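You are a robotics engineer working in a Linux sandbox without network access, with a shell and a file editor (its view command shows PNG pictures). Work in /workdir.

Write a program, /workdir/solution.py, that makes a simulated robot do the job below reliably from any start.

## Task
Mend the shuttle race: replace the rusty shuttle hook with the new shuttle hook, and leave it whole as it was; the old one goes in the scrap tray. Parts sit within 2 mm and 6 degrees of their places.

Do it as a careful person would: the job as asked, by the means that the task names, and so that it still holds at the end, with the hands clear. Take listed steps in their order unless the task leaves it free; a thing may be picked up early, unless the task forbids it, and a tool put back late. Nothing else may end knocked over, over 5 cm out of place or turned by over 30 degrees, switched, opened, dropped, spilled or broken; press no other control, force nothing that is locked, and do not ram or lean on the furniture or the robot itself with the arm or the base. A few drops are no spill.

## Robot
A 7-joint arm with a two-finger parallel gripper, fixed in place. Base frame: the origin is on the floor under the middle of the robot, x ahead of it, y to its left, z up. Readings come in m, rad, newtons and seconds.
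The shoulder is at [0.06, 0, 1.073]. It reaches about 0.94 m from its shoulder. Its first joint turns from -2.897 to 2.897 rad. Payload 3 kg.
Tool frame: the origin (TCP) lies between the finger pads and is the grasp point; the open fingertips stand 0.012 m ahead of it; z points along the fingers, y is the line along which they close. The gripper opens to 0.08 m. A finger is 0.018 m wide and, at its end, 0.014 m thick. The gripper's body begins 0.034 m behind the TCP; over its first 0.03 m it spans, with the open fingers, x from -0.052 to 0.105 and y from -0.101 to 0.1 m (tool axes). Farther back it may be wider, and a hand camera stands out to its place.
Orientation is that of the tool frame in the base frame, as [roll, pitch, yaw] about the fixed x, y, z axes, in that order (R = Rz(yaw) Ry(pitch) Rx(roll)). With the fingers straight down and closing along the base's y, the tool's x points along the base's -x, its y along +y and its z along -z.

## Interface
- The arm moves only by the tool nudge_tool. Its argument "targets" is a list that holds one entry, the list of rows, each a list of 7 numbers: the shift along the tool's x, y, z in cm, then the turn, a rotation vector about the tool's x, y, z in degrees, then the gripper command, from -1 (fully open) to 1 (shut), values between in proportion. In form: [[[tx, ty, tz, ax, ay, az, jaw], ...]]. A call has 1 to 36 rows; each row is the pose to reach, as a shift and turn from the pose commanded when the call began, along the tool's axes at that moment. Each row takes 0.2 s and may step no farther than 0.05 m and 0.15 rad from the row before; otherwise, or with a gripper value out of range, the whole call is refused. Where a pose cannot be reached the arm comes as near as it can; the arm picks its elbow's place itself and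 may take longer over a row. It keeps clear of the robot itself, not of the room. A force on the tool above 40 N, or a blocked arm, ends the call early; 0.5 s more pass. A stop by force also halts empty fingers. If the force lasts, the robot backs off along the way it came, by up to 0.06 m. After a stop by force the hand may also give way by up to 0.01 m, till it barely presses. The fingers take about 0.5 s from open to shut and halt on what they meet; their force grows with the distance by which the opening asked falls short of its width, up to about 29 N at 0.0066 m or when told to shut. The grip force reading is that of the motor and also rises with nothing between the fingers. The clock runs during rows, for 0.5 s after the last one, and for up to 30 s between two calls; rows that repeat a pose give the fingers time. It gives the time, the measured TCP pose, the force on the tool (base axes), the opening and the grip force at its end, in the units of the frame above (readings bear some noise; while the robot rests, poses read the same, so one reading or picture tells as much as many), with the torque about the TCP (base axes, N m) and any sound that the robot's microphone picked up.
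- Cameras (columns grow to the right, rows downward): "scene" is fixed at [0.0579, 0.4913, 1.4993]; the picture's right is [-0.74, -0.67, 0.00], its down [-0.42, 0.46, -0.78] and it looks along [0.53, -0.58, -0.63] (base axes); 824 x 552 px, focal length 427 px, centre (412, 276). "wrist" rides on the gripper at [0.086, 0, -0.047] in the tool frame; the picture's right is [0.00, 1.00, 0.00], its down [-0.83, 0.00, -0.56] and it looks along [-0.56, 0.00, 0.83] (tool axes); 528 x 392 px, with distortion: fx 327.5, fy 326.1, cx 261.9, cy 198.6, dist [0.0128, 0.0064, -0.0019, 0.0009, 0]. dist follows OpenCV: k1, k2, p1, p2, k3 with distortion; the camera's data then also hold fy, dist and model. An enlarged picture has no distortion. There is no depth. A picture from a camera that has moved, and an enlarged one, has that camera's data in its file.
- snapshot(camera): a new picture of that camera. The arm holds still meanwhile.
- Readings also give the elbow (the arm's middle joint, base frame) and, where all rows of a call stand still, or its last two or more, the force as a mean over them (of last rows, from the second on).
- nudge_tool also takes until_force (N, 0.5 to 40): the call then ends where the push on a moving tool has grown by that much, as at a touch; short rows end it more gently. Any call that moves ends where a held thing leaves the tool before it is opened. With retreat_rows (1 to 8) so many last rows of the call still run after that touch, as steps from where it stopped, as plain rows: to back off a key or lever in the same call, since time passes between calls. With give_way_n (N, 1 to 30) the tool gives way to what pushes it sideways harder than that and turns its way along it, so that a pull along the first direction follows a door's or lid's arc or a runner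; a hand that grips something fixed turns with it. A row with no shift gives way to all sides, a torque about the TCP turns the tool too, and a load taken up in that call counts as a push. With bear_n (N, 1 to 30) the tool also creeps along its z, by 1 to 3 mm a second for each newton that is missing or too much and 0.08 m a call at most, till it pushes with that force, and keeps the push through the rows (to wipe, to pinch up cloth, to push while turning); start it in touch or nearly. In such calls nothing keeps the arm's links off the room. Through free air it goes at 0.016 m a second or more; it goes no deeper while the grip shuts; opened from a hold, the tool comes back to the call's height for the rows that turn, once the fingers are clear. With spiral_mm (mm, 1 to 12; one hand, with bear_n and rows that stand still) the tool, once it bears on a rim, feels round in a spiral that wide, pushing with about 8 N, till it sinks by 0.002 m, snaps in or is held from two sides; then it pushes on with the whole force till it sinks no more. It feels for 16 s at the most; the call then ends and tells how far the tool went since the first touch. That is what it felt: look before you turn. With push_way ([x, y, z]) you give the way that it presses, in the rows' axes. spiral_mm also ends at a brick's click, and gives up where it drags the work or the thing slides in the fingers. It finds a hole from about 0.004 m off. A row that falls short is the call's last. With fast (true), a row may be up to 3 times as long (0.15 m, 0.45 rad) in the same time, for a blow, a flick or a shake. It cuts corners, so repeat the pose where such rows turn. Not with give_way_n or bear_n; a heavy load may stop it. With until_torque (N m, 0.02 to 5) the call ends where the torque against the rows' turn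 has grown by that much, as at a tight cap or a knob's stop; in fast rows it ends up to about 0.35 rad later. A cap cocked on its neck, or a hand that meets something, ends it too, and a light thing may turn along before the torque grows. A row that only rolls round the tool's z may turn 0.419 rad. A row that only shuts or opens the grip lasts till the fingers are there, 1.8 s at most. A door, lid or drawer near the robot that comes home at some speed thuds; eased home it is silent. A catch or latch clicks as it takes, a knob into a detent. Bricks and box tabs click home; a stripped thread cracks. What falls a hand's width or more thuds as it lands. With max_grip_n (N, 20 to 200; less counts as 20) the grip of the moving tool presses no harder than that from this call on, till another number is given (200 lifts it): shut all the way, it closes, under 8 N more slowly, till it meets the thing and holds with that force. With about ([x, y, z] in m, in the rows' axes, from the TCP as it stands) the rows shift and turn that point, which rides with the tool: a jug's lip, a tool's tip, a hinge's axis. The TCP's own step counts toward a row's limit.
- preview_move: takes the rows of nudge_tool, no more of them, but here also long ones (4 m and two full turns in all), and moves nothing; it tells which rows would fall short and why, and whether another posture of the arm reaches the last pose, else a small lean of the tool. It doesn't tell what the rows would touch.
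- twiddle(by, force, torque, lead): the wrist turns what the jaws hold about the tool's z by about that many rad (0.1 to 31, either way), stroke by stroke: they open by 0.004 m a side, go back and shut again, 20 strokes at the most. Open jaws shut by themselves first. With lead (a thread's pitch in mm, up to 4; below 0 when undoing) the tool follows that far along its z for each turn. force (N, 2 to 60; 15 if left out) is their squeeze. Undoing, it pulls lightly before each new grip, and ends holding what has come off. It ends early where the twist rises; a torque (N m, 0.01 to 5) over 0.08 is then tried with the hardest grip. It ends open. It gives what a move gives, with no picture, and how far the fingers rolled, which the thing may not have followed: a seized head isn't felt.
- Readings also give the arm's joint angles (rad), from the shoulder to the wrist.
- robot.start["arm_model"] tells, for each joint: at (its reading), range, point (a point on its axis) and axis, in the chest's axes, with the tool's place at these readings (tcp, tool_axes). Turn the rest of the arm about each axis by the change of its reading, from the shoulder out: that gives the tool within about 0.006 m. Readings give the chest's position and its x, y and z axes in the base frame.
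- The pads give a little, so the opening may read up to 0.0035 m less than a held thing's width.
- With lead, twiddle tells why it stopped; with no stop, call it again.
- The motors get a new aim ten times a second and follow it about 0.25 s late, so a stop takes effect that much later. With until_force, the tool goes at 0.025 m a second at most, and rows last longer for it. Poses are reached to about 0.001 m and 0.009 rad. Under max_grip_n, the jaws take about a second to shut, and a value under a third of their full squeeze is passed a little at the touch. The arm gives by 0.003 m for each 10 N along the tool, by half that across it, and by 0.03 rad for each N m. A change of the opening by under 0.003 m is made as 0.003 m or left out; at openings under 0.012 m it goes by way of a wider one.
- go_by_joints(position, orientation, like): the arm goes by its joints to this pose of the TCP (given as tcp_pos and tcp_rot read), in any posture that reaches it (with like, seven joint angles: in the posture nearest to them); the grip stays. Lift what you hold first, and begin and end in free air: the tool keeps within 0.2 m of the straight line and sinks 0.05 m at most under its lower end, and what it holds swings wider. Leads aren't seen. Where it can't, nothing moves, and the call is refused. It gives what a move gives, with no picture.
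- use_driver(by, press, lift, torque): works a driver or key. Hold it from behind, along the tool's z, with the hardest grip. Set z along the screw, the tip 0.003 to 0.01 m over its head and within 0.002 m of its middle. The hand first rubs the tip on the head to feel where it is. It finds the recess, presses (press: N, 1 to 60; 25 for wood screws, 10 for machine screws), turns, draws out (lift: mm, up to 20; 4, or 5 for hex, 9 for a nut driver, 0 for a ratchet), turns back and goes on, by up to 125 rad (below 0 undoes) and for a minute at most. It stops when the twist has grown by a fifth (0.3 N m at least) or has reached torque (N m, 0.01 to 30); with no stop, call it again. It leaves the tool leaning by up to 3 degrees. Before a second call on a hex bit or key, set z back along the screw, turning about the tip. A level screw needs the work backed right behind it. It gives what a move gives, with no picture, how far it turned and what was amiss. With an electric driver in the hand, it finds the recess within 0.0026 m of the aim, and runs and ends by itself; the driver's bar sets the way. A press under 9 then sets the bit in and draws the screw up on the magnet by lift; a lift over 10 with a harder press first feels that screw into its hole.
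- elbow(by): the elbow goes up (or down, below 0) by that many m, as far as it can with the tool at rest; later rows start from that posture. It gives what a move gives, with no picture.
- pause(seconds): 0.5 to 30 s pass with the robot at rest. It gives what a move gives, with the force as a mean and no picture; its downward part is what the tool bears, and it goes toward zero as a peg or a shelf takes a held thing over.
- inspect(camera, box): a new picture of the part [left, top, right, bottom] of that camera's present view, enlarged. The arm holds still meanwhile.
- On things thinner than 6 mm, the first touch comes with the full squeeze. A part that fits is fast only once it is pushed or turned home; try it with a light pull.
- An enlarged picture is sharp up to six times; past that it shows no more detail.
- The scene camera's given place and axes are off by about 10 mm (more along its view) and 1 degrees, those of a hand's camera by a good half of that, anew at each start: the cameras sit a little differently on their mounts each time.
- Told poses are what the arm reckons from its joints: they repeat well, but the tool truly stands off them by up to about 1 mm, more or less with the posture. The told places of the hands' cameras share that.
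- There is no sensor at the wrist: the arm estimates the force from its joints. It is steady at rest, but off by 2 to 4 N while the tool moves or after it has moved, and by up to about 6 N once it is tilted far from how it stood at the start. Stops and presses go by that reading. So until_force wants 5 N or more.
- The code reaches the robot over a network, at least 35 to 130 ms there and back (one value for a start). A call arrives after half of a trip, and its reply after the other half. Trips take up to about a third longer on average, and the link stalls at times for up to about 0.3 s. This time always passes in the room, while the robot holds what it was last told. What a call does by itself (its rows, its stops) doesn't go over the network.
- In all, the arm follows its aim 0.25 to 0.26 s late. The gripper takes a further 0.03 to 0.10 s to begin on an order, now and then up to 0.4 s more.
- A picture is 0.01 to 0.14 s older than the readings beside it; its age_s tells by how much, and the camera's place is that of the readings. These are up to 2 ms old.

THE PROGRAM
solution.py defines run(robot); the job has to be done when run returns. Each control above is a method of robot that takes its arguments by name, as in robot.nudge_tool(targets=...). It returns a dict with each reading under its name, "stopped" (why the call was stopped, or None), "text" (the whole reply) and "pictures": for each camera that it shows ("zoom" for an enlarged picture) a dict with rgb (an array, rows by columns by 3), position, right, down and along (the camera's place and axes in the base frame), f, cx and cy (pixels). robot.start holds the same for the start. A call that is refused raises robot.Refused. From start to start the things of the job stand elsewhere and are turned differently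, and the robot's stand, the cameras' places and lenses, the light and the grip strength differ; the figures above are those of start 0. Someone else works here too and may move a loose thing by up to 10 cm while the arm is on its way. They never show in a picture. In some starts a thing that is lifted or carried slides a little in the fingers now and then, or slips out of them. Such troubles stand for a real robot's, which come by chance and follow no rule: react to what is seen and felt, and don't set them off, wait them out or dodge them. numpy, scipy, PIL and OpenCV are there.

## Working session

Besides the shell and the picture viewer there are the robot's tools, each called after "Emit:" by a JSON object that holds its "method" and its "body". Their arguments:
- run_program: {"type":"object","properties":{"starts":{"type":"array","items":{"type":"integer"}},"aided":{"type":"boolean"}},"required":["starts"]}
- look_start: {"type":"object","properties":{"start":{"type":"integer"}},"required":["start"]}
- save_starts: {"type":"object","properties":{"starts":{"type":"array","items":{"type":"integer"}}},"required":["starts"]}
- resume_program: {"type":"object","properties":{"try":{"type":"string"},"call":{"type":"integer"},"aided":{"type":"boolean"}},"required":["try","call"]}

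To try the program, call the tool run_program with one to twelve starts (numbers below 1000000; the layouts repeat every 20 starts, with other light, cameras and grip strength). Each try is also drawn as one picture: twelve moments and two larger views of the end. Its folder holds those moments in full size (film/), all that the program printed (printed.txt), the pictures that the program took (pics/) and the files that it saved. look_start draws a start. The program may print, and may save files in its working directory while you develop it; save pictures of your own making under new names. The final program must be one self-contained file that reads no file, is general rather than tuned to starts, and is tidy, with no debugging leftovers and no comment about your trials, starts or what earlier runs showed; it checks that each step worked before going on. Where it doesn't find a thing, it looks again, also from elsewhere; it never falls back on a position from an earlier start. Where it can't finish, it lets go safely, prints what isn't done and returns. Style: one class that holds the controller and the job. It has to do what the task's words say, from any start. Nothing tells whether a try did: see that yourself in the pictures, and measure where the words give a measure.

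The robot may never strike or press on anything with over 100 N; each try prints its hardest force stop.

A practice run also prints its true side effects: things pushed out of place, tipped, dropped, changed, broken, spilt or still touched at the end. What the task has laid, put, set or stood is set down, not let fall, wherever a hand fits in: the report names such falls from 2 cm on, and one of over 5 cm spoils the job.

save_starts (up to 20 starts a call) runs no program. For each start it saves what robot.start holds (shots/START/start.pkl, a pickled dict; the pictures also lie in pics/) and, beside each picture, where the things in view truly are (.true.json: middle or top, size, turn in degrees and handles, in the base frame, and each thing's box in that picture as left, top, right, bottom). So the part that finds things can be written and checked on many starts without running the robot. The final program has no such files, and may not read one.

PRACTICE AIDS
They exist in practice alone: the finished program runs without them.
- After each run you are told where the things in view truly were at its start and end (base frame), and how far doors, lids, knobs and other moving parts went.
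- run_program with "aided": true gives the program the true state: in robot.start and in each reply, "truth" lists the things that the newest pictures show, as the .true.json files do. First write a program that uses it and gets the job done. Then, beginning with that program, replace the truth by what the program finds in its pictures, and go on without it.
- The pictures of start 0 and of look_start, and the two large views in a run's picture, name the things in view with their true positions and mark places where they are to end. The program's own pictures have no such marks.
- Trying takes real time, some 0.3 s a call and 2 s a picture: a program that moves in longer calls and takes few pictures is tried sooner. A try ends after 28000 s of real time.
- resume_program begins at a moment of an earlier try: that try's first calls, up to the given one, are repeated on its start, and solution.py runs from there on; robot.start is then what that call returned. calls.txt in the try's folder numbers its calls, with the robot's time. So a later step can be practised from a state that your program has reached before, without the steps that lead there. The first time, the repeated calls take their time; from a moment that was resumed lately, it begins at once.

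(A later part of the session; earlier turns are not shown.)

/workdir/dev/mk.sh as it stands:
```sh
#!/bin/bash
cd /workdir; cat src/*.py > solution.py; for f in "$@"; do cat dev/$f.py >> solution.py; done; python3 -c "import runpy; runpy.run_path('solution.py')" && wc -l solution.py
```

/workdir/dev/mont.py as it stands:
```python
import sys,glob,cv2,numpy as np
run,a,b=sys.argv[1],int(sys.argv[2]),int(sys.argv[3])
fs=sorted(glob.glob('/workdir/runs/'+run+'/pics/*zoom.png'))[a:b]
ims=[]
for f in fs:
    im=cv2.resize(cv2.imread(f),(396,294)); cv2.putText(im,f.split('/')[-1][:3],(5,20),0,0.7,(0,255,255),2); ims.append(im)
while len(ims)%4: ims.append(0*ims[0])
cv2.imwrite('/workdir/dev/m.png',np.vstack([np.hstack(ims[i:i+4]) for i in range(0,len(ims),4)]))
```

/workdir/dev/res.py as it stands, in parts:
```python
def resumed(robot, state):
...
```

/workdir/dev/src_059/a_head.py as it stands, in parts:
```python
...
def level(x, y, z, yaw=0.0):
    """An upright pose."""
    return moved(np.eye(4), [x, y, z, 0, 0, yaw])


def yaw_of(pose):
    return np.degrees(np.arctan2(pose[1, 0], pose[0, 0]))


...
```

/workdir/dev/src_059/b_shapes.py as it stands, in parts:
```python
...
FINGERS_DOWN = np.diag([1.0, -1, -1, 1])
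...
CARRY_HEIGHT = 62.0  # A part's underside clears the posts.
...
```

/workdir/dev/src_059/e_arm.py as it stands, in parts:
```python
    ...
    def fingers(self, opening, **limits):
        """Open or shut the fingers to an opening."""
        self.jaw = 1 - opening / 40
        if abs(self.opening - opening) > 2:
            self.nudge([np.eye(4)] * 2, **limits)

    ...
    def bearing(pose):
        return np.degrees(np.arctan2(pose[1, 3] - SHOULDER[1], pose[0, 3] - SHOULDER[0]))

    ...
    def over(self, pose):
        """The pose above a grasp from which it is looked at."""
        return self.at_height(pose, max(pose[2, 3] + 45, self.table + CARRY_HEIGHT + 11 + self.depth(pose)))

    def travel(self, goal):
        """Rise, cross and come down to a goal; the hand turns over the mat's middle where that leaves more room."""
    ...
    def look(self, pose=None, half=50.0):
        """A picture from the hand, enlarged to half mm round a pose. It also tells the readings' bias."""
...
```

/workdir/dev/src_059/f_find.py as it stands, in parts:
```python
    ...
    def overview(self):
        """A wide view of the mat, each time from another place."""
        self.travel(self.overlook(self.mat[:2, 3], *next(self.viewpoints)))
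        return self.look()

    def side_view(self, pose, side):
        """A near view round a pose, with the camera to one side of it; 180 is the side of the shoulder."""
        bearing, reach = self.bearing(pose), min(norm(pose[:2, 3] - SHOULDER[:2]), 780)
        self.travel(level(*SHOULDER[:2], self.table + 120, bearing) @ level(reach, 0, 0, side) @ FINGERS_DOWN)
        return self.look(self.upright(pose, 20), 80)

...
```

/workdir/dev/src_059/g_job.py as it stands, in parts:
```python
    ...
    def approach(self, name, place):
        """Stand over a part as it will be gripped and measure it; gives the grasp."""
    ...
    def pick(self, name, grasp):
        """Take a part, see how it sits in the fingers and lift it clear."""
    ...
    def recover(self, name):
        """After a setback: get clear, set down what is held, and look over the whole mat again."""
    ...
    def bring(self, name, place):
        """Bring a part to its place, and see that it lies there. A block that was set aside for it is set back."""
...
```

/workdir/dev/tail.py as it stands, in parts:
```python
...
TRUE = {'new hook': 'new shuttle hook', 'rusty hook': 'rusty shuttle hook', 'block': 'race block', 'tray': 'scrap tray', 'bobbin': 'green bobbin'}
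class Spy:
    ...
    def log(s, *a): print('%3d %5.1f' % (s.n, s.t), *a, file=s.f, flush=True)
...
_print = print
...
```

Emit:
{"method": "run_program", "body": {"starts": [5014,5016,5018,5019,5021], "aided": true}}

```text
start 5014: the program ran to its end; ended at 244 s after 199 calls; force stops 0; side effects: none; picture: runs/061_start5014/film.png
truly, at the start (base frame, m): race block middle [0.132, 0.75, 0.804], turned 76.0 degrees; new shuttle hook middle [0.176, 0.637, 0.784], turned 123.0 degrees; race ring middle [0.132, 0.75, 0.816], turned 76.0 degrees; bobbin case middle [0.12, 0.753, 0.823], turned 76.0 degrees; rusty shuttle hook middle [0.128, 0.751, 0.82], turned 76.0 degrees; race scrap top [0.044, 0.604, 0.781], turned -4.0 degrees
truly, at the end (base frame, m): race block middle [0.132, 0.75, 0.804], turned 76.0 degrees; new shuttle hook middle [0.127, 0.751, 0.82], turned 77.0 degrees; race ring middle [0.132, 0.75, 0.816], turned 75.0 degrees; bobbin case middle [0.12, 0.752, 0.823], turned 77.0 degrees; rusty shuttle hook middle [0.04, 0.605, 0.788], turned 76.0 degrees; race scrap top [0.044, 0.604, 0.781], turned -4.0 degrees; scrap tray middle [0.044, 0.604, 0.787], turned -4.0 degrees; thread spool middle [-0.056, 0.566, 0.809], turned -88.0 degrees; thread spool middle [-0.056, 0.614, 0.809], turned -136.0 degrees; thread spool middle [-0.104, 0.518, 0.809], turned -9.0 degrees; thread spool middle [-0.104, 0.566, 0.809], turned -171.0 degrees; thread spool middle [-0.056, 0.662, 0.809], turned 18.0 degrees; thread spool middle [-0.104, 0.614, 0.809], turned -127.0 degrees; spool rack middle [-0.08, 0.59, 0.798], turned -90.0 degrees; thread spool middle [-0.104, 0.662, 0.809], turned 135.0 degrees; tailor's chalk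 middle [-0.069, 0.78, 0.778], turned -70.0 degrees
The new hook is in, the race is whole again and the rusty hook lies in the scrap tray.
calls 199 pics 50 robot s 244 real s 234

start 5016: the program ran to its end; ended at 283 s after 210 calls; force stops 0; side effects: none; picture: runs/061_start5016/film.png
truly, at the start (base frame, m): race block middle [0.165, 0.777, 0.804], turned 83.0 degrees; new shuttle hook middle [0.07, 0.716, 0.784], turned 24.0 degrees; race ring middle [0.165, 0.777, 0.816], turned 83.0 degrees; bobbin case middle [0.153, 0.778, 0.823], turned 83.0 degrees; rusty shuttle hook middle [0.161, 0.777, 0.82], turned 83.0 degrees; race scrap top [0.115, 0.612, 0.781], turned -166.0 degrees; lid middle [-0.17, 0.615, 0.844], turned -90.0 degrees; small jar middle [-0.17, 0.615, 0.811], turned -90.0 degrees; thread spool middle [-0.054, 0.618, 0.809], turned -9.0 degrees; button middle [-0.18, 0.688, 0.777], turned -40.0 degrees; button middle [-0.144, 0.687, 0.777], turned -87.0 degrees; thread spool middle [-0.054, 0.666, 0.809], turned -171.0 degrees; button middle [-0.182, 0.725, 0.777], turned -67.0 degrees; button middle [-0.142, 0.721, 0.777], turned -76.0 degrees; pink gingham square middle [-0.388, 0.748, 0.775], its own corners [[-0.506, 0.855, 0.776], [-0.496, 0.637, 0.776], [-0.276, 0.646, 0.776], [-0.286, 0.863, 0.777]], 100% lying open; button middle [-0.177, 0.758, 0.777], turned -48.0 degrees
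truly, at the end (base frame, m): race block middle [0.165, 0.776, 0.804], turned 83.0 degrees; new shuttle hook middle [0.161, 0.777, 0.82], turned 84.0 degrees; race ring middle [0.165, 0.776, 0.816], turned 83.0 degrees; bobbin case middle [0.153, 0.778, 0.823], turned 83.0 degrees; rusty shuttle hook middle [0.109, 0.612, 0.788], turned 73.0 degrees; race scrap top [0.115, 0.612, 0.781], turned -166.0 degrees; scrap tray middle [0.115, 0.612, 0.787], turned -166.0 degrees; thread spool middle [-0.006, 0.666, 0.809], turned -88.0 degrees; thread spool middle [-0.006, 0.714, 0.809], turned -136.0 degrees; thread spool middle [-0.054, 0.618, 0.809], turned -9.0 degrees; thread spool middle [-0.054, 0.666, 0.809], turned -171.0 degrees; thread spool middle [-0.006, 0.762, 0.809], turned 18.0 degrees; thread spool middle [-0.054, 0.714, 0.809], turned -127.0 degrees; spool rack middle [-0.03, 0.69, 0.798], turned -90.0 degrees; thread spool middle [-0.054, 0.762, 0.809], turned 135.0 degrees; lid middle [-0.17, 0.615, 0.844], turned -90.0 degrees
Setback: the fingers missed the bobbin case.
The new hook is in, the race is whole again and the rusty hook lies in the scrap tray.
calls 210 pics 54 robot s 283 real s 241

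start 5018: the program ran to its end; ended at 239 s after 198 calls; force stops 0; side effects: none; picture: runs/061_start5018/film.png
truly, at the start (base frame, m): race block middle [0.216, 0.69, 0.804], turned 61.0 degrees; new shuttle hook middle [0.276, 0.562, 0.784], turned 93.0 degrees; race ring middle [0.216, 0.69, 0.816], turned 61.0 degrees; bobbin case middle [0.205, 0.696, 0.823], turned 61.0 degrees; rusty shuttle hook middle [0.212, 0.692, 0.82], turned 61.0 degrees; race scrap top [0.16, 0.533, 0.781], turned 90.0 degrees; scrap tray middle [0.16, 0.533, 0.787], turned 90.0 degrees
truly, at the end (base frame, m): race block middle [0.216, 0.689, 0.804], turned 61.0 degrees; new shuttle hook middle [0.212, 0.691, 0.82], turned 62.0 degrees; race ring middle [0.216, 0.689, 0.816], turned 61.0 degrees; bobbin case middle [0.205, 0.695, 0.823], turned 63.0 degrees; rusty shuttle hook middle [0.153, 0.534, 0.788], turned 60.0 degrees; race scrap top [0.16, 0.533, 0.781], turned 90.0 degrees; scrap tray middle [0.16, 0.533, 0.787], turned 90.0 degrees; thread spool middle [0.044, 0.566, 0.809], turned -88.0 degrees; thread spool middle [0.044, 0.614, 0.809], turned -136.0 degrees; thread spool middle [-0.004, 0.518, 0.809], turned -9.0 degrees; thread spool middle [-0.004, 0.566, 0.809], turned -171.0 degrees; thread spool middle [0.044, 0.662, 0.809], turned 18.0 degrees; thread spool middle [-0.004, 0.614, 0.809], turned -127.0 degrees; spool rack middle [0.02, 0.59, 0.798], turned -90.0 degrees; thread spool middle [-0.004, 0.662, 0.809], turned 135.0 degrees; button middle [-0.094, 0.587, 0.777], turned -87.0 degrees
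The new hook is in, the race is whole again and the rusty hook lies in the scrap tray.
calls 198 pics 52 robot s 239 real s 219

start 5019: the program ran to its end; ended at 237 s after 190 calls; force stops 0; side effects: none; picture: runs/061_start5019/film.png
truly, at the start (base frame, m): race block middle [0.55, 0.579, 0.804], turned 40.0 degrees; new shuttle hook middle [0.58, 0.423, 0.784], turned 126.0 degrees; race ring middle [0.55, 0.579, 0.816], turned 40.0 degrees; bobbin case middle [0.543, 0.589, 0.823], turned 40.0 degrees; rusty shuttle hook middle [0.548, 0.583, 0.82], turned 40.0 degrees; race scrap top [0.449, 0.484, 0.781], turned 112.0 degrees; scrap tray middle [0.449, 0.484, 0.787], turned 112.0 degrees; thread spool middle [0.361, 0.581, 0.809], turned -133.0 degrees; thread spool middle [0.293, 0.581, 0.809], turned -54.0 degrees; thread spool middle [0.327, 0.615, 0.809], turned 144.0 degrees; thread spool middle [0.395, 0.615, 0.809], turned 179.0 degrees; spool rack middle [0.361, 0.615, 0.798], turned -135.0 degrees; thread spool middle [0.361, 0.649, 0.809], turned -172.0 degrees; lid middle [0.209, 0.661, 0.844], turned -135.0 degrees; thread spool middle [0.429, 0.649, 0.809], turned -27.0 degrees
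truly, at the end (base frame, m): race block middle [0.55, 0.579, 0.804], turned 40.0 degrees; new shuttle hook middle [0.548, 0.583, 0.82], turned 40.0 degrees; race ring middle [0.55, 0.579, 0.816], turned 39.0 degrees; bobbin case middle [0.542, 0.589, 0.823], turned 40.0 degrees; rusty shuttle hook middle [0.445, 0.488, 0.788], turned 39.0 degrees; race scrap top [0.449, 0.484, 0.781], turned 112.0 degrees; scrap tray middle [0.449, 0.484, 0.787], turned 112.0 degrees; thread spool middle [0.361, 0.581, 0.809], turned -133.0 degrees; thread spool middle [0.395, 0.615, 0.809], turned 179.0 degrees; thread spool middle [0.293, 0.581, 0.809], turned -54.0 degrees; thread spool middle [0.327, 0.615, 0.809], turned 144.0 degrees; thread spool middle [0.429, 0.649, 0.809], turned -27.0 degrees; thread spool middle [0.361, 0.649, 0.809], turned -172.0 degrees; spool rack middle [0.361, 0.615, 0.798], turned -135.0 degrees; thread spool middle [0.395, 0.683, 0.809], turned 90.0 degrees; lid middle [0.209, 0.661, 0.844], turned -135.0 degrees
The new hook is in, the race is whole again and the rusty hook lies in the scrap tray.
calls 190 pics 49 robot s 237 real s 214

start 5021: the program ran to its end; ended at 234 s after 195 calls; force stops 0; side effects: none; picture: runs/061_start5021/film.png
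truly, at the start (base frame, m): race block middle [0.093, 0.782, 0.804], turned 59.0 degrees; new shuttle hook middle [0.093, 0.669, 0.784], turned 36.0 degrees; race ring middle [0.093, 0.782, 0.816], turned 59.0 degrees; bobbin case middle [0.082, 0.788, 0.823], turned 59.0 degrees; rusty shuttle hook middle [0.089, 0.784, 0.82], turned 59.0 degrees; race scrap top [0.06, 0.583, 0.781], turned 90.0 degrees
truly, at the end (base frame, m): race block middle [0.093, 0.782, 0.804], turned 59.0 degrees; new shuttle hook middle [0.089, 0.784, 0.82], turned 61.0 degrees; race ring middle [0.093, 0.782, 0.816], turned 57.0 degrees; bobbin case middle [0.082, 0.787, 0.823], turned 62.0 degrees; rusty shuttle hook middle [0.056, 0.585, 0.788], turned 60.0 degrees; race scrap top [0.06, 0.583, 0.781], turned 90.0 degrees; scrap tray middle [0.06, 0.583, 0.787], turned 90.0 degrees; thread spool middle [-0.056, 0.616, 0.809], turned -88.0 degrees; thread spool middle [-0.056, 0.664, 0.809], turned -136.0 degrees; thread spool middle [-0.056, 0.712, 0.809], turned 18.0 degrees; thread spool middle [-0.104, 0.568, 0.809], turned -9.0 degrees; thread spool middle [-0.104, 0.616, 0.809], turned -171.0 degrees; thread spool middle [-0.104, 0.664, 0.809], turned -127.0 degrees; spool rack middle [-0.08, 0.64, 0.798], turned -90.0 degrees; thread spool middle [-0.104, 0.712, 0.809], turned 135.0 degrees; tailor's chalk middle [-0.069, 0.83, 0.778], turned -70.0 degrees
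The new hook is in, the race is whole again and the rusty hook lies in the scrap tray.
calls 195 pics 50 robot s 234 real s 220
```

```bash
cd /workdir && grep -h ' tipped ' runs/061*/log.txt; grep -n -B22 -A8 'PRINT Setback' runs/061_start5016/log.txt | cut -c1-220; echo; for r in runs/061*; do echo $r; grep -h ' spot .* 20 ' $r/log.txt | grep -v block | sed -E 's/.*spot [0-9]+ (.*) 20 \[.*\] m ([0-9.]+).*/\1:\2/' | tr '\n' ' '; echo; done
```

```text
246-155 200.6  spot 155 block 20 [164.8 775.3 777.3 y83.2 t0.0] m 0.75 rel [0.2 -0.1 -0.1 y0.1 t0.0] TRUE [165.0 776.0 777.0 y83.0 t0]
247-156 202.0    nudge 2 [-0.05 -0.36  8.36 -0.01 -0.05  0.2   1.  ] feel -> [165.7 775.3 849.4] F [-1.0, 0.0, 0.6] w 18.9  
248-157 202.0   look [165.2 774.7 849.0 y-24.8 t0.0]
249-157 202.0  hold 157  bobbin grip [-0.64  0.01 18.8 ] change [-0.07 -0.02  0.02] [ 0.   -0.04  0.  ] m 0.82 [164.6 774.9 830.2 y82.9 t0.0] TRUE [164.0 776.0 830.0 y83.0 t0]
250-158 205.0    nudge 11 [-0.01 -0.01 15.98  0.    0.    0.    1.  ] feel -> [166.1 776.2 834.1] F [-0.4, 0.1, 1.6] w 18.9  
251-158 205.0  lower bobbin True rel [0.5 -0.1 -0.1 y-0.3 t0.0]
252-159 206.0    nudge 2 [0.  0.  0.  0.  0.  0.  0.1]  -> [166.1 776.1 834. ] F [-0.5, 0.3, 0.6] w 35.9  
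253-160 207.6    nudge 5 [  0.     0.03 -45.     0.     0.    -0.     0.1 ]  -> [166.3 775.6 878.4] F [-1.2, -0.5, -1.3] w 35.9  
254-161 208.5    nudge 1 [-0.99  0.05 -1.02  0.05 -0.03 -0.06  0.1 ]  -> [164.9 775.8 879.5] F [-0.5, 0.0, -0.7] w 35.9  
255-162 208.5   look [164.4 775.3 879.5 y-24.8 t0.1]
256-162 208.5  spot 162 block 20 [165.0 775.4 777.3 y83.2 t0.0] m 0.80 rel [0.1 -0.1 0.0 y-0.0 t0.0] TRUE [165.0 776.0 777.0 y83.0 t0]
257-162 208.5  spot 162 bobbin 20 [165.0 775.6 815.5 y83.2 t0.1] m 0.88 rel [0.2 0.1 38.2 y0.0 t0.0] TRUE [165.0 777.0 815.0 y83.0 t0]
258-162 208.5 BRING bobbin case race
259-163 210.5    nudge 4 [84.27 49.91 17.64  0.06  0.02 -6.17  0.1 ]  -> [220.7 695.7 861.6] F [-0.6, 0.1, -0.5] w 35.9  
260-164 210.5   look [220.5 694.9 861.6 y-18.7 t0.5]
261-164 210.5  spot 164 bobbin case 20 [220.2 694.6 776.8 y83.3 t0.0] m 0.74  TRUE [220.2 695.5 777.0 y83.0 t0]
262-164 210.5 PICK bobbin case [220.2 694.6 795.8 y-18.7 t0.0] turn -12 room 15.0 reach 91.0
263-165 212.3    nudge 2 [0. 0. 0. 0. 0. 0. 0.]  -> [220.5 695.7 861.4] F [-0.7, 0.2, -0.5] w 39.8  
264-166 213.7    nudge 4 [ 0.49  0.81 49.47 -0.49  0.25  0.03  0.  ]  -> [220.9 695.  812. ] F [-0.9, -1.2, 1.4] w 39.8  
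265-167 215.3    nudge 5 [-0.28 -0.18 16.08  0.09  0.13  0.09  0.  ] feel -> [220.8 695.  796.1] F [-0.6, -0.8, 0.6] w 39.8  
266-168 217.5    nudge 2 [0. 0. 0. 0. 0. 0. 1.]  -> [220.8 695.  796. ] F [-0.5, -0.8, 0.4] w 0.0  
267-169 218.7    nudge 2 [0. 0. 0. 0. 0. 0. 0.]  -> [220.8 695.  796. ] F [-0.5, -0.8, 0.5] w 39.9  
268:169 218.7 PRINT Setback: the fingers missed the bobbin case.
269-169 218.7 RECOVER bobbin case
270-170 220.7    nudge 7 [  0.33   0.44 -66.26   0.    -0.     0.     0.  ]  -> [220.4 694.7 862.3] F [-1.4, -1.4, -0.6] w 39.9  
271-171 221.9    nudge 2 [ 0.  0.  0.  0.  0.  0. -1.]  -> [220.5 694.8 862.4] F [-1.4, -1.4, -0.4] w 80.1  
272-172 225.3    nudge 14 [   5.02  -19.09 -226.72    0.11   -0.5    80.07   -1.  ]  -> [ 230.5  711.6 1089. ] F [-0.3, -0.6, -1.5] w 80.1  
273-173 225.3   look [229.7 711.0 1088.7 y-98.6 t0.3]
274-173 225.3  spot 173 block 240 [164.2 774.8 777.0 y83.3 t0.0] m 0.72 rel [-0.7 0.7 -0.3 y0.1 t0.0] TRUE [165.0 776.0 777.0 y83.0 t0]
275-174 227.9    nudge 7 [125.3  129.9   -1.17  -0.16   0.26   0.14  -1.  ]  -> [  82.9  608.5 1090.1] F [0.2, 0.7, -0.4] w 80.1  
276-175 227.9   look [82.0 607.8 1090.3 y-98.8 t0.2]

runs/061_start5014
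bobbin case:0.82 bobbin case:0.75 bobbin:0.94 bobbin:0.86 race ring:0.83 race ring:0.85 rusty hook:0.72 rusty hook:0.69 new hook:0.65 new hook:0.81 race ring:0.84 race ring:0.78 bobbin:0.89 bobbin:0.93 bobbin case:0.77 bobbin case:0.81 
runs/061_start5016
bobbin case:0.80 bobbin case:0.74 bobbin:0.89 bobbin:0.81 race ring:0.82 race ring:0.84 rusty hook:0.75 rusty hook:0.63 new hook:0.68 new hook:0.80 race ring:0.82 race ring:0.78 bobbin:0.84 bobbin:0.88 bobbin case:0.74 bobbin case:0.80 bobbin case:0.81 
runs/061_start5018
bobbin case:0.79 bobbin case:0.71 bobbin:0.87 bobbin:0.80 race ring:0.82 race ring:0.83 rusty hook:0.74 rusty hook:0.70 new hook:0.76 new hook:0.81 race ring:0.85 race ring:0.80 bobbin:0.83 bobbin:0.88 bobbin case:0.72 bobbin case:0.79 
runs/061_start5019
bobbin case:0.80 bobbin case:0.70 bobbin:0.93 bobbin:0.86 race ring:0.84 race ring:0.84 rusty hook:0.68 rusty hook:0.66 new hook:0.78 new hook:0.79 race ring:0.84 race ring:0.81 bobbin:0.86 bobbin:0.92 bobbin case:0.70 bobbin case:0.80 
runs/061_start5021
bobbin case:0.81 bobbin case:0.77 bobbin:0.93 bobbin:0.86 race ring:0.80 race ring:0.81 rusty hook:0.75 rusty hook:0.72 new hook:0.68 new hook:0.82 race ring:0.83 race ring:0.73 bobbin:0.85 bobbin:0.92 bobbin case:0.75 bobbin case:0.79 
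```

```bash
cd /workdir && grep -n 'spot .* bobbin case 20 ' runs/061_start5016/log.txt | cut -c1-200; cat dev/res.py; cat dev/drop.py; cat dev/e1.py; ls dev; ls runs/059_start231 runs/058_start231
```

```text
60: 29  39.2  spot 29 bobbin case 20 [165.1 775.3 814.7 y83.2 t0.0] m 0.80 rel [0.0 0.1 37.9 y-0.1 t0.0] TRUE [165.2 776.5 815.0 y83.0 t0]
83: 46  60.6  spot 46 bobbin case 20 [219.9 694.6 776.8 y83.4 t0.0] m 0.74  TRUE [220.2 695.5 777.0 y83.0 t0]
261:164 210.5  spot 164 bobbin case 20 [220.2 694.6 776.8 y83.3 t0.0] m 0.74  TRUE [220.2 695.5 777.0 y83.0 t0]
298:181 241.5  spot 181 bobbin case 20 [212.4 636.4 776.9 y95.4 t0.0] m 0.80  TRUE [212.2 637.3 777.0 y96.0 t0]
330:203 268.6  spot 203 bobbin case 20 [164.9 775.7 815.8 y83.2 t0.0] m 0.81 rel [0.3 0.5 38.4 y-0.1 t0.0] TRUE [165.2 776.5 816.0 y83.0 t0]


def resumed(robot, state):
    spy = Spy(robot); s = Dev.__new__(Dev); s.meta = []; s.log = spy.log
    ShuttleRace.__init__(s, spy)
    for k, v in pickle.load(open('/workdir/runs/' + state, 'rb')).items(): setattr(s, k, v)
    spy.start = dict(robot.start); spy.start['pictures'] = {'wrist': dict(f=327.5, cx=261.9, cy=198.6)}
    s.jaw = 1 - s.opening / 40
    def say(*a, **k):
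        if 'file' in k: return _print(*a, **k)
        spy.log('PRINT', *a); _print(*a)
    globals()['print'] = say
    return s


def drops(robot, state, todo):
    s = resumed(robot, state)
    for name, on, dx, dy in todo:
        try:
            s.log('DROPTEST', name, on, dx, dy); s.failed_turns = []
            try:
                s.pick(name, s.approach(name, 'mat'))
                p = s.at[on] @ level(dx, dy, 0)
                s.travel(level(*p[:2, 3], s.table + CARRY_HEIGHT, yaw_of(s.tool @ s.grip)) @ inv(s.grip))
                s.at[name] = s.tool @ s.grip; s.held = None
            except RuntimeError as e:
                s.log('PRINT real', e)
                if s.held: s.at[name] = s.tool @ s.grip; s.held = None
            s.fingers(80); s.robot.pause(seconds=1.0)
            v = s.look(); s.log('DROPPED', name, on, dx, dy, s.true(v, name))
            try: s.recover(name)
            except RuntimeError as e: s.log('PRINT recover failed', e); raise
            s.bring(name, 'mat'); s.log('DROPOK')
        except RuntimeError as e:
            s.log('DROPFAIL', e)
            todo[:] = [t if t[0] != name else ('skip', 0, 0, 0) for t in todo]
            if s.held: break
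        except KeyError: pass
        except Exception: s.log(traceback.format_exc()); _print(traceback.format_exc()[-600:]); break
    pickle.dump(dict(meta=s.meta, mat=s.mat, free=s.free, tall=s.tall, lens=s.lens, table=s.table), open('meta.pkl', 'wb'))
def run(robot):
    drops(robot, '056_start231/state102.pkl', [('new hook', 'block', 0, -48), ('new hook', 'block', 62, 10), ('new hook', 'tray', 44, 0), ('new hook', 'block', -20, -46), ('new hook', 'block', 30, 20), ('race ring', 'block', 0, -55), ('race ring', 'tray', 50, 0), ('bobbin', 'block', 57, -20)])
a.png
b.png
c1.py
c2.py
cal17.pkl
cal17b.pkl
cal5002.pkl
drop.py
e0.py
e1.py
e10.py
e11.py
e12.py
e13.py
e2.py
e3.py
e4.py
e5.py
e6.py
e7.py
e8.py
e9.py
ed.py
ex.py
g1.py
g2.py
g3.py
g4.py
g5.py
g6.py
g7.py
g8.py
g9.py
geo.py
lib0.py
m.png
m1.py
m2.py
m3.py
m4.py
m5.py
mk.sh
mont.py
ov.py
ov0.jpg
ov1.jpg
ov2.jpg
ov3.jpg
ov4.jpg
par3.pkl
par7.pkl
q.py
res.py
show.py
src_039
src_045
src_056
src_059
sum.py
t1.py
t10.py
t11.py
t12.py
t13.py
t14.py
t15.py
t16.py
t17.py
t2.py
t20.py
t21.py
t22.py
t23.py
t24.py
t25.py
t3.py
t4.py
t5.py
t6.py
t7.py
t8.py
t9.py
tail.py
vt.py
win.py
runs/058_start231:
calls.txt
film
film.png
log.txt
meta.pkl
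pics
printed.txt
solution.py
state209.pkl
state83.pkl

runs/059_start231:
calls.txt
film
film.png
log.txt
meta.pkl
pics
printed.txt
solution.py
state42.pkl
state444.pkl
state529.pkl
state552.pkl
```

```bash
cd /workdir && grep -h 'DROP\|PRINT' runs/059_start231/log.txt | cut -c1-150 | uniq -f2 | head -40; echo; grep -h ' spot .* 20 ' runs/059_start231/log.txt | grep 't1[0-9][0-9]\]' | cut -c1-170 | head -40; echo; grep -h 'DROP' runs/058_start231/log.txt | cut -c1-150; grep -h ' spot .* 20 ' runs/058_start231/log.txt | grep 't1[0-9][0-9]\]' | cut -c1-170 | head
```

```text
  0   0.0 DROPTEST new hook block 0 -48
 12 146.1 DROPPED new hook block 0 -48 TRUE [168.8 701.9 776.0 y-89.0 t59]
 42 211.7 DROPOK
 42 211.7 DROPTEST new hook block 62 10
 55 231.8 DROPPED new hook block 62 10 TRUE [83.2 770.9 766.0 y-11.0 t153]
 77 315.3 PRINT Setback: the new hook is not where it was.
200 850.2 PRINT Setback: the new hook was not found.
209 881.2 PRINT Setback: the new hook is not where it was.
256 1081.2 PRINT Setback: the new hook was not found.
307 1297.8 PRINT Setback: the new hook is not where it was.
400 1652.9 DROPFAIL the new hook is not where it was
400 1652.9 DROPTEST skip 0 0 0
400 1652.9 DROPTEST race ring block 0 -55
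415 1679.3 DROPPED race ring block 0 -55 TRUE [174.0 704.0 777.0 y93.0 t36]
444 1727.8 DROPOK
444 1727.8 DROPTEST race ring tray 50 0
457 1743.7 DROPPED race ring tray 50 0 TRUE [242.0 491.0 777.0 y41.0 t180]
464 1755.7 PRINT Setback: the race ring is not where it was.
529 1891.8 DROPOK
529 1891.8 DROPTEST bobbin block 57 -20
544 1925.0 DROPPED bobbin block 57 -20 TRUE [132.0 781.0 777.0 y-86.0 t180]
552 1951.3 DROPOK

 77 315.3  spot 77 new hook 20 [122.3 700.4 817.9 y-51.1 t0.0] m 0.40 rel [0.4 -3.3 40.6 y-144.6 t0.0] TRUE [83.2 770.9 766.0 y-11.0 t153]
124 532.5  spot 124 new hook 20 [117.6 700.2 812.9 y96.5 t0.0] m 0.40 rel [-0.2 0.9 35.9 y3.1 t0.0] TRUE [83.2 770.9 766.0 y-11.0 t153]
144 605.7  spot 144 new hook 20 [122.8 698.7 812.7 y95.4 t0.0] m 0.36 rel [-0.8 -3.8 35.6 y1.9 t0.0] TRUE [83.2 770.9 766.0 y-11.0 t153]
155 643.6  spot 155 new hook 20 [122.1 697.8 817.9 y-51.6 t0.0] m 0.40 rel [-1.8 -3.0 40.5 y-145.0 t0.0] TRUE [83.2 770.9 766.0 y-11.0 t153]
209 881.2  spot 209 new hook 20 [117.3 700.0 812.8 y101.3 t0.0] m 0.37 rel [0.5 1.1 35.9 y7.8 t0.1] TRUE [83.2 770.9 766.0 y-11.0 t153]
307 1297.8  spot 307 new hook 20 [117.8 700.5 812.9 y103.0 t0.0] m 0.34 rel [0.9 0.9 35.9 y9.5 t0.0] TRUE [83.2 770.9 766.0 y-11.0 t153]
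327 1368.8  spot 327 new hook 20 [119.4 699.3 812.9 y-53.8 t0.0] m 0.32 rel [0.0 -0.9 35.5 y-147.3 t0.0] TRUE [83.2 770.9 766.0 y-11.0 t153]
352 1463.7  spot 352 new hook 20 [117.6 699.8 812.9 y96.3 t0.0] m 0.41 rel [-0.0 1.3 36.5 y2.9 t0.0] TRUE [83.2 770.9 766.0 y-11.0 t153]
361 1496.5  spot 361 new hook 20 [119.8 699.9 812.9 y-61.7 t0.0] m 0.34 rel [0.5 -1.4 35.3 y-155.3 t0.0] TRUE [83.2 770.9 766.0 y-11.0 t153]
400 1652.9  spot 400 new hook 20 [122.5 699.0 812.7 y94.8 t0.0] m 0.40 rel [-0.9 -3.3 35.2 y1.3 t0.0] TRUE [83.2 770.9 766.0 y-11.0 t153]
464 1755.7  spot 464 race ring 20 [241.7 490.4 777.2 y78.5 t0.0] m 0.42  TRUE [242.0 491.0 777.0 y41.0 t180]
471 1768.3  spot 471 race ring 20 [242.1 490.9 777.1 y78.5 t0.0] m 0.35  TRUE [242.0 491.0 777.0 y41.0 t180]
487 1804.7  spot 487 race ring 20 [241.8 490.6 777.2 y78.5 t0.0] m 0.43  TRUE [242.0 491.0 777.0 y41.0 t180]
494 1819.1  spot 494 race ring 20 [241.7 489.8 777.2 y78.5 t0.0] m 0.41  TRUE [242.0 491.0 777.0 y41.0 t180]
501 1832.7  spot 501 race ring 20 [241.5 490.6 777.0 y78.5 t0.0] m 0.34  TRUE [242.0 491.0 777.0 y41.0 t180]
508 1847.0  spot 508 race ring 20 [242.5 491.0 777.2 y78.5 t0.0] m 0.37  TRUE [242.0 491.0 777.0 y41.0 t180]
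515 1861.3  spot 515 race ring 20 [242.0 490.7 777.7 y78.5 t0.0] m 0.50  TRUE [242.0 491.0 777.0 y41.0 t180]
522 1876.5  spot 522 race ring 20 [241.9 490.6 777.2 y78.5 t0.0] m 0.41  TRUE [242.0 491.0 777.0 y41.0 t180]
529 1891.8  spot 529 race ring 20 [241.9 490.6 777.7 y78.5 t0.0] m 0.50  TRUE [242.0 491.0 777.0 y41.0 t180]
552 1951.3  spot 552 bobbin 20 [132.0 780.6 777.0 y93.3 t0.0] m 0.90  TRUE [132.0 781.0 777.0 y-86.0 t180]

  0   0.0 DROPTEST new hook block 0 -48
 13 146.8 DROPPED new hook block 0 -48 TRUE [169.8 703.1 776.0 y-91.0 t59]
 39 250.2 DROPFAIL the new hook was not found
 39 250.2 DROPTEST skip 0 0 0
 39 250.2 DROPTEST skip 0 0 0
 39 250.2 DROPTEST skip 0 0 0
 39 250.2 DROPTEST skip 0 0 0
 39 250.2 DROPTEST bobbin block 0 -44
 53 283.9 DROPPED bobbin block 0 -44 TRUE [165.0 704.0 797.0 y92.0 t57]
 83 325.9 DROPOK
 83 325.9 DROPTEST bobbin case block 10 -50
 98 350.5 DROPPED bobbin case block 10 -50 TRUE [225.0 765.4 776.0 y133.0 t179]
209 779.7 DROPOK
105 365.6  spot 105 bobbin case 20 [211.9 767.9 776.9 y-32.7 t0.0] m 0.41  TRUE [231.4 806.0 776.0 y137.0 t179]
113 393.5  spot 113 bobbin case 20 [214.9 786.7 776.9 y-38.5 t0.0] m 0.47  TRUE [231.4 806.0 776.0 y137.0 t179]
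122 425.4  spot 122 bobbin case 20 [214.5 786.8 776.9 y-38.3 t0.0] m 0.46  TRUE [231.4 806.0 776.0 y137.0 t179]
138 504.6  spot 138 bobbin case 20 [213.8 786.7 777.0 y-43.9 t0.0] m 0.50  TRUE [231.4 806.0 776.0 y137.0 t179]
147 536.0  spot 147 bobbin case 20 [281.8 698.9 776.9 y-177.2 t0.0] m 0.29  TRUE [231.4 806.0 776.0 y137.0 t179]
154 560.1  spot 154 bobbin case 20 [274.5 721.6 776.8 y177.8 t0.0] m 0.26  TRUE [231.4 806.0 776.0 y137.0 t179]
164 590.8  spot 164 bobbin case 20 [214.6 787.4 776.8 y-39.0 t0.0] m 0.47  TRUE [231.4 806.0 776.0 y137.0 t179]
172 629.5  spot 172 bobbin case 20 [214.5 787.0 777.0 y-43.6 t0.0] m 0.49  TRUE [231.4 806.0 776.0 y137.0 t179]
182 667.5  spot 182 bobbin case 20 [214.4 787.0 776.9 y-38.3 t0.0] m 0.47  TRUE [231.4 806.0 776.0 y137.0 t179]
191 699.2  spot 191 bobbin case 20 [214.4 787.0 777.1 y-38.5 t0.0] m 0.45  TRUE [231.4 806.0 776.0 y137.0 t179]
```

```bash
cd /workdir && head -3 runs/059_start231/calls.txt; tail -2 runs/059_start231/calls.txt; cat > dev/e14.py <<'E'


def truth_of(s, v, name):
    return v.truth.get(TRUE.get(name, name))
def run(robot):
    s = resumed(robot, '056_start231/state102.pkl')
    plan = {'new hook': [('block', 62, 10), ('block', 63, 0), ('block', 61, -10), ('block', -62, 10)],
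            'race ring': [('tray', 50, 0), ('tray', 53, 0), ('tray', 48, 5), ('tray', 0, 45)],
            'bobbin case': [('block', 10, -50), ('block', -10, -49), ('block', 20, -48), ('block', 0, -51)]}
    flipped = {}
    try:
        for name, tries in plan.items():
            for on, dx, dy in tries:
                s.failed_turns = []
                s.pick(name, s.approach(name, 'mat'))
                p = s.at[on] @ level(dx, dy, 0)
                s.travel(level(*p[:2, 3], s.table + CARRY_HEIGHT, yaw_of(s.tool @ s.grip)) @ inv(s.grip))
                s.at[name] = s.tool @ s.grip; s.held = None
                s.fingers(80); s.robot.pause(seconds=1.0)
                v = s.overview(); t = truth_of(s, v, name); s.log('DROPPED', name, on, dx, dy, t); _print(name, t and t['tilt'])
                if t and t['tilt'] > 120:
                    flipped[name] = level(*1000 * np.array(t['centre'][:2]), s.table); s.at[name] = flipped[name]; break
                s.recover(name); s.bring(name, 'mat')
        for name, p in flipped.items():
            for side in (90, 180, 270, 350):
                s.log('VIEW', name, side)
                s.side_view(p, side)
                s.travel(s.over(level(*p[:2, 3], s.table + 19, s.bearing(p) + side + 15) @ FINGERS_DOWN)); s.look(p, 45)
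        for k in range(3): s.overview()
    except Exception: s.log(traceback.format_exc()); _print(traceback.format_exc()[-600:])
    pickle.dump({k: getattr(s, k) for k in ('lens', 'table', 'at', 'seated', 'mat', 'free', 'tall', 'bias')}, open('state.pkl', 'wb'))
    pickle.dump(dict(meta=s.meta, mat=s.mat, free=s.free, tall=s.tall, lens=s.lens, table=s.table), open('meta.pkl', 'wb'))
E
dev/mk.sh tail res e14
```

```text
1 0.8 s nudge_tool
2 4.3 s nudge_tool
3 5.8 s nudge_tool
653 1951.3 s nudge_tool
654 1951.4 s inspect
1395 solution.py
```

Emit:
{"method": "resume_program", "body": {"try": "056_start231", "call": 102, "aided": true}}

```text
start 231: the program ran to its end; ended at 205 s after 33 calls; force stops 0; side effects: none; picture: runs/062_start231/film.png
truly, at the start (base frame, m): race block middle [0.118, 0.701, 0.804], turned 93.0 degrees; new shuttle hook middle [0.253, 0.655, 0.784], turned -87.0 degrees; race ring middle [0.118, 0.701, 0.816], turned 93.0 degrees; bobbin case middle [0.106, 0.7, 0.823], turned 93.0 degrees; rusty shuttle hook middle [0.114, 0.7, 0.82], turned 93.0 degrees; race scrap top [0.151, 0.547, 0.781], turned -31.0 degrees; scrap tray middle [0.151, 0.547, 0.787], turned -31.0 degrees
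truly, at the end (base frame, m): race block middle [0.118, 0.701, 0.804], turned 93.0 degrees; green bobbin middle [0.077, 0.569, 0.783], turned 94.0 degrees; race ring middle [0.24, 0.496, 0.782], turned 26.0 degrees; bobbin case middle [0.236, 0.708, 0.785], turned 131.0 degrees; rusty shuttle hook middle [0.147, 0.545, 0.788], turned 93.0 degrees; race scrap top [0.151, 0.547, 0.781], turned -31.0 degrees; scrap tray middle [0.151, 0.547, 0.787], turned -31.0 degrees; leaflet middle [0.181, 1.088, 0.908], turned 90.0 degrees
new hook 153
race ring 180
Traceback (most recent call last):
  File "solution.py", line 1378, in run
    s.pick(name, s.approach(name, 'mat'))
                 ~~~~~~~~~~^^^^^^^^^^^^^
  File "solution.py", line 997, in approach
    self.measure(name)
    ~~~~~~~~~~~~^^^^^^
  File "solution.py", line 782, in measure
    raise RuntimeError(f'the {name} is not where it was')
RuntimeError: the bobbin case is not where it was
```

```bash
cd /workdir && grep -h 'DROPPED\| spot \| tipped ' runs/062_start231/log.txt | cut -c1-330; python3 dev/mont.py 062_start231 -8 1000
```

```text
  2 131.5  spot 2 new hook 20 [250.2 654.3 776.8 y-87.0 t0.0] m 0.73  TRUE [248.8 654.8 777.0 y-87.0 t0]
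 13 151.6 DROPPED new hook block 62 10 {'name': 'new shuttle hook', 'centre': [0.136, 0.782, 0.782], 'size': [0.042, 0.033, 0.014], 'yaw': -3.0, 'tilt': 153, 'foot_top_z': [0.766, 0.798]}
 15 154.2  spot 15 race ring 20 [238.7 519.0 776.6 y93.3 t0.0] m 0.85  TRUE [238.0 520.0 777.0 y93.0 t0]
 27 171.0 DROPPED race ring tray 50 0 {'name': 'race ring', 'centre': [0.24, 0.496, 0.782], 'size': [0.058, 0.058, 0.01], 'yaw': 26.0, 'tilt': 180, 'foot_top_z': [0.777, 0.787]}
 29 185.3  spot 29 bobbin case 20 [222.3 741.0 776.5 y176.6 t0.0] m 0.09  TRUE [245.3 716.1 777.0 y131.0 t0]
 29 185.3  tipped 29 bobbin case 20 [242.2 747.8 845.9 y-26.0 t41.7] m 0.74 TRUE [245.3 716.1 777.0 y131.0 t0]
 33 205.2  spot 33 bobbin case 20 [242.2 747.8 845.9 y-26.0 t41.7] m 0.00  TRUE [245.3 716.1 777.0 y131.0 t0]
 33 205.2  tipped 33 bobbin case 20 [261.1 736.6 783.8 y-47.6 t16.5] m 0.45 TRUE [245.3 716.1 777.0 y131.0 t0]
```

View /workdir/dev/m.png

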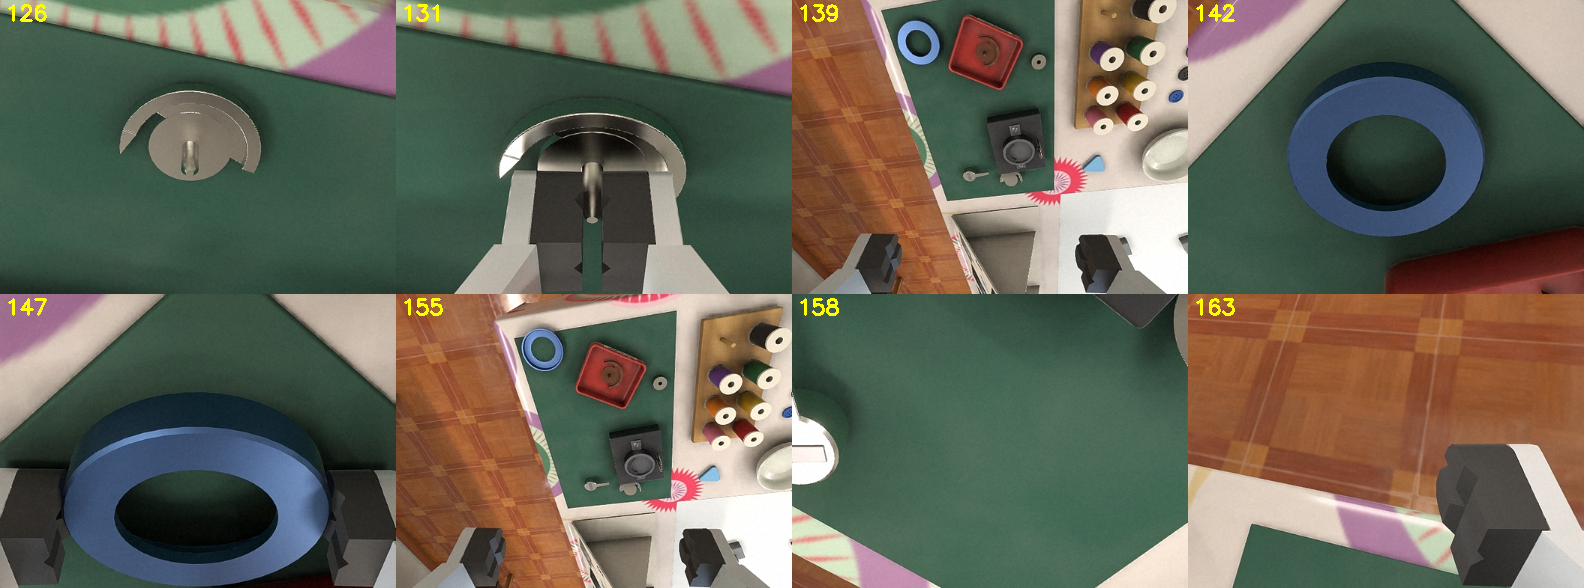

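```bash
cd /workdir && sed -n 127,131p runs/062_start231/calls.txt; cat > dev/e15.py <<'E'


def run(robot):
    s = resumed(robot, '062_start231/state.pkl')
    flipped = {'new hook': level(136, 782, s.table), 'race ring': level(240, 496, s.table)}
    name = 'bobbin case'
    try:
        for on, dx, dy in [('block', 10, -50), ('block', -10, -49), ('block', 20, -48), ('block', 0, -51), ('block', -20, -47)]:
            s.failed_turns = []
            s.recover(name); s.bring(name, 'mat')
            s.pick(name, s.approach(name, 'mat'))
            p = s.at[on] @ level(dx, dy, 0)
            s.travel(level(*p[:2, 3], s.table + CARRY_HEIGHT, yaw_of(s.tool @ s.grip)) @ inv(s.grip))
            s.at[name] = s.tool @ s.grip; s.held = None
            s.fingers(80); s.robot.pause(seconds=1.0)
            v = s.overview(); t = v.truth.get(name); s.log('DROPPED', name, on, dx, dy, t); _print(name, t and t['tilt'])
            if t and t['tilt'] > 120:
                flipped[name] = level(*1000 * np.array(t['centre'][:2]), s.table); s.at[name] = flipped[name]; break
    except Exception: s.log(traceback.format_exc()); _print(traceback.format_exc()[-600:])
    for name, p in flipped.items():
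        for side in (90, 180, 270, 350):
            s.log('VIEW', name, side)
            try:
                s.side_view(p, side)
                s.travel(s.over(level(*p[:2, 3], s.table + 19, s.bearing(p) + side + 15) @ FINGERS_DOWN)); s.look(p, 45)
            except RuntimeError as e: _print(name, side, e)
    for k in range(3): s.overview()
    pickle.dump({k: getattr(s, k) for k in ('lens', 'table', 'at', 'seated', 'mat', 'free', 'tall', 'bias')}, open('state.pkl', 'wb'))
    pickle.dump(dict(meta=s.meta, mat=s.mat, free=s.free, tall=s.tall, lens=s.lens, table=s.table), open('meta.pkl', 'wb'))
E
dev/mk.sh tail res e15
```

```text
127 168.6 s pause
128 171.0 s nudge_tool
129 171.1 s inspect
130 185.3 s nudge_tool
131 185.4 s inspect
1392 solution.py
```

Emit:
{"method": "resume_program", "body": {"try": "062_start231", "call": 129, "aided": true}}

```text
start 231: the program ran to its end; ended at 371 s after 94 calls; force stops 0; side effects: none; picture: runs/063_start231/film.png
truly, at the start (base frame, m): race block middle [0.118, 0.701, 0.804], turned 93.0 degrees; new shuttle hook middle [0.253, 0.655, 0.784], turned -87.0 degrees; race ring middle [0.118, 0.701, 0.816], turned 93.0 degrees; bobbin case middle [0.106, 0.7, 0.823], turned 93.0 degrees; rusty shuttle hook middle [0.114, 0.7, 0.82], turned 93.0 degrees; race scrap top [0.151, 0.547, 0.781], turned -31.0 degrees; scrap tray middle [0.151, 0.547, 0.787], turned -31.0 degrees
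truly, at the end (base frame, m): race block middle [0.118, 0.701, 0.804], turned 93.0 degrees; new shuttle hook middle [0.136, 0.782, 0.782], turned -3.0 degrees; green bobbin middle [0.077, 0.569, 0.783], turned 94.0 degrees; race ring middle [0.24, 0.496, 0.782], turned 26.0 degrees; bobbin case middle [0.216, 0.695, 0.784], turned 72.0 degrees; rusty shuttle hook middle [0.147, 0.545, 0.788], turned 93.0 degrees; race scrap top [0.151, 0.547, 0.781], turned -31.0 degrees; thread spool middle [-0.006, 0.662, 0.809], turned 18.0 degrees; thread spool middle [-0.006, 0.614, 0.809], turned -136.0 degrees; thread spool middle [-0.054, 0.662, 0.809], turned 135.0 degrees; thread spool middle [-0.054, 0.614, 0.809], turned -127.0 degrees; scrap tray middle [0.151, 0.547, 0.787], turned -31.0 degrees; spool rack middle [-0.03, 0.59, 0.798], turned -90.0 degrees; tailor's chalk middle [-0.019, 0.78, 0.778], turned -70.0 degrees; button middle [-0.138, 0.657, 0.777], turned -34.0 degrees; button middle [-0.142, 0.621, 0.777], turned -76.0 degrees
Setback: the bobbin case is not where it was.
bobbin case 179
```

```bash
cd /workdir && grep -h 'DROPPED\|VIEW\| look ' runs/063_start231/log.txt | cut -c1-230 | tail -42; python3 dev/mont.py 063_start231 -27 -3
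```

```text
 21 225.6   look [244.5 715.5 795.2 y-127.1 t0.2]
 28 237.5   look [133.6 468.9 1088.5 y-99.1 t0.1]
 28 237.5 DROPPED bobbin case block 10 -50 {'name': 'bobbin case', 'centre': [0.216, 0.695, 0.784], 'size': [0.025, 0.049, 0.015], 'yaw': 72.0, 'tilt': 179, 'foot_top_z': [0.776, 0.793]}
 28 237.5 VIEW new hook 90
 30 252.8   look [134.8 777.0 896.7 y174.9 t0.3]
 34 261.5   look [137.1 781.4 861.0 y-170.5 t0.2]
 34 261.5 VIEW new hook 180
 36 264.9   look [134.5 776.0 896.8 y-95.5 t0.1]
 38 267.1   look [136.9 782.2 861.9 y-80.7 t0.2]
 38 267.1 VIEW new hook 270
 42 282.1   look [135.9 775.8 897.4 y-5.8 t0.4]
 44 284.2   look [136.0 782.5 861.7 y9.6 t0.2]
 44 284.2 VIEW new hook 350
 48 292.4   look [135.5 776.1 897.2 y74.4 t0.1]
 50 294.6   look [135.6 782.0 862.1 y89.6 t0.1]
 50 294.6 VIEW race ring 90
 56 318.2   look [239.8 496.2 896.8 y160.0 t0.2]
 58 319.5   look [239.4 496.2 862.4 y175.0 t0.3]
 58 319.5 VIEW race ring 180
 60 322.9   look [240.9 495.5 896.1 y-109.9 t0.0]
 62 324.3   look [239.1 496.1 861.9 y-95.0 t0.2]
 62 324.3 VIEW race ring 270
 64 327.6   look [241.1 496.2 896.6 y-19.8 t0.2]
 66 329.0   look [239.4 496.0 861.9 y-5.1 t0.2]
 66 329.0 VIEW race ring 350
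 68 332.0   look [241.0 496.2 897.1 y60.2 t0.2]
 70 333.4   look [238.9 496.2 861.7 y74.9 t0.3]
 70 333.4 VIEW bobbin case 90
 73 343.8   look [215.7 694.5 896.8 y167.2 t0.2]
 75 345.1   look [216.4 695.4 861.8 y-177.5 t0.4]
 75 345.1 VIEW bobbin case 180
 77 348.5   look [215.6 694.5 896.2 y-102.3 t0.2]
 79 349.9   look [216.0 695.3 861.9 y-88.0 t0.3]
 79 349.9 VIEW bobbin case 270
 81 353.2   look [216.8 694.6 897.0 y-12.6 t0.2]
 83 354.6   look [216.2 694.3 862.0 y2.5 t0.3]
 83 354.6 VIEW bobbin case 350
 85 357.5   look [215.9 695.8 897.3 y67.1 t0.4]
 87 358.9   look [215.3 695.4 861.8 y82.5 t0.1]
 90 366.5   look [219.3 631.9 1089.1 y-98.6 t0.1]
 92 368.7   look [67.6 505.4 1089.0 y-98.7 t0.3]
 94 370.4   look [101.7 651.4 1088.2 y-99.1 t0.1]
```

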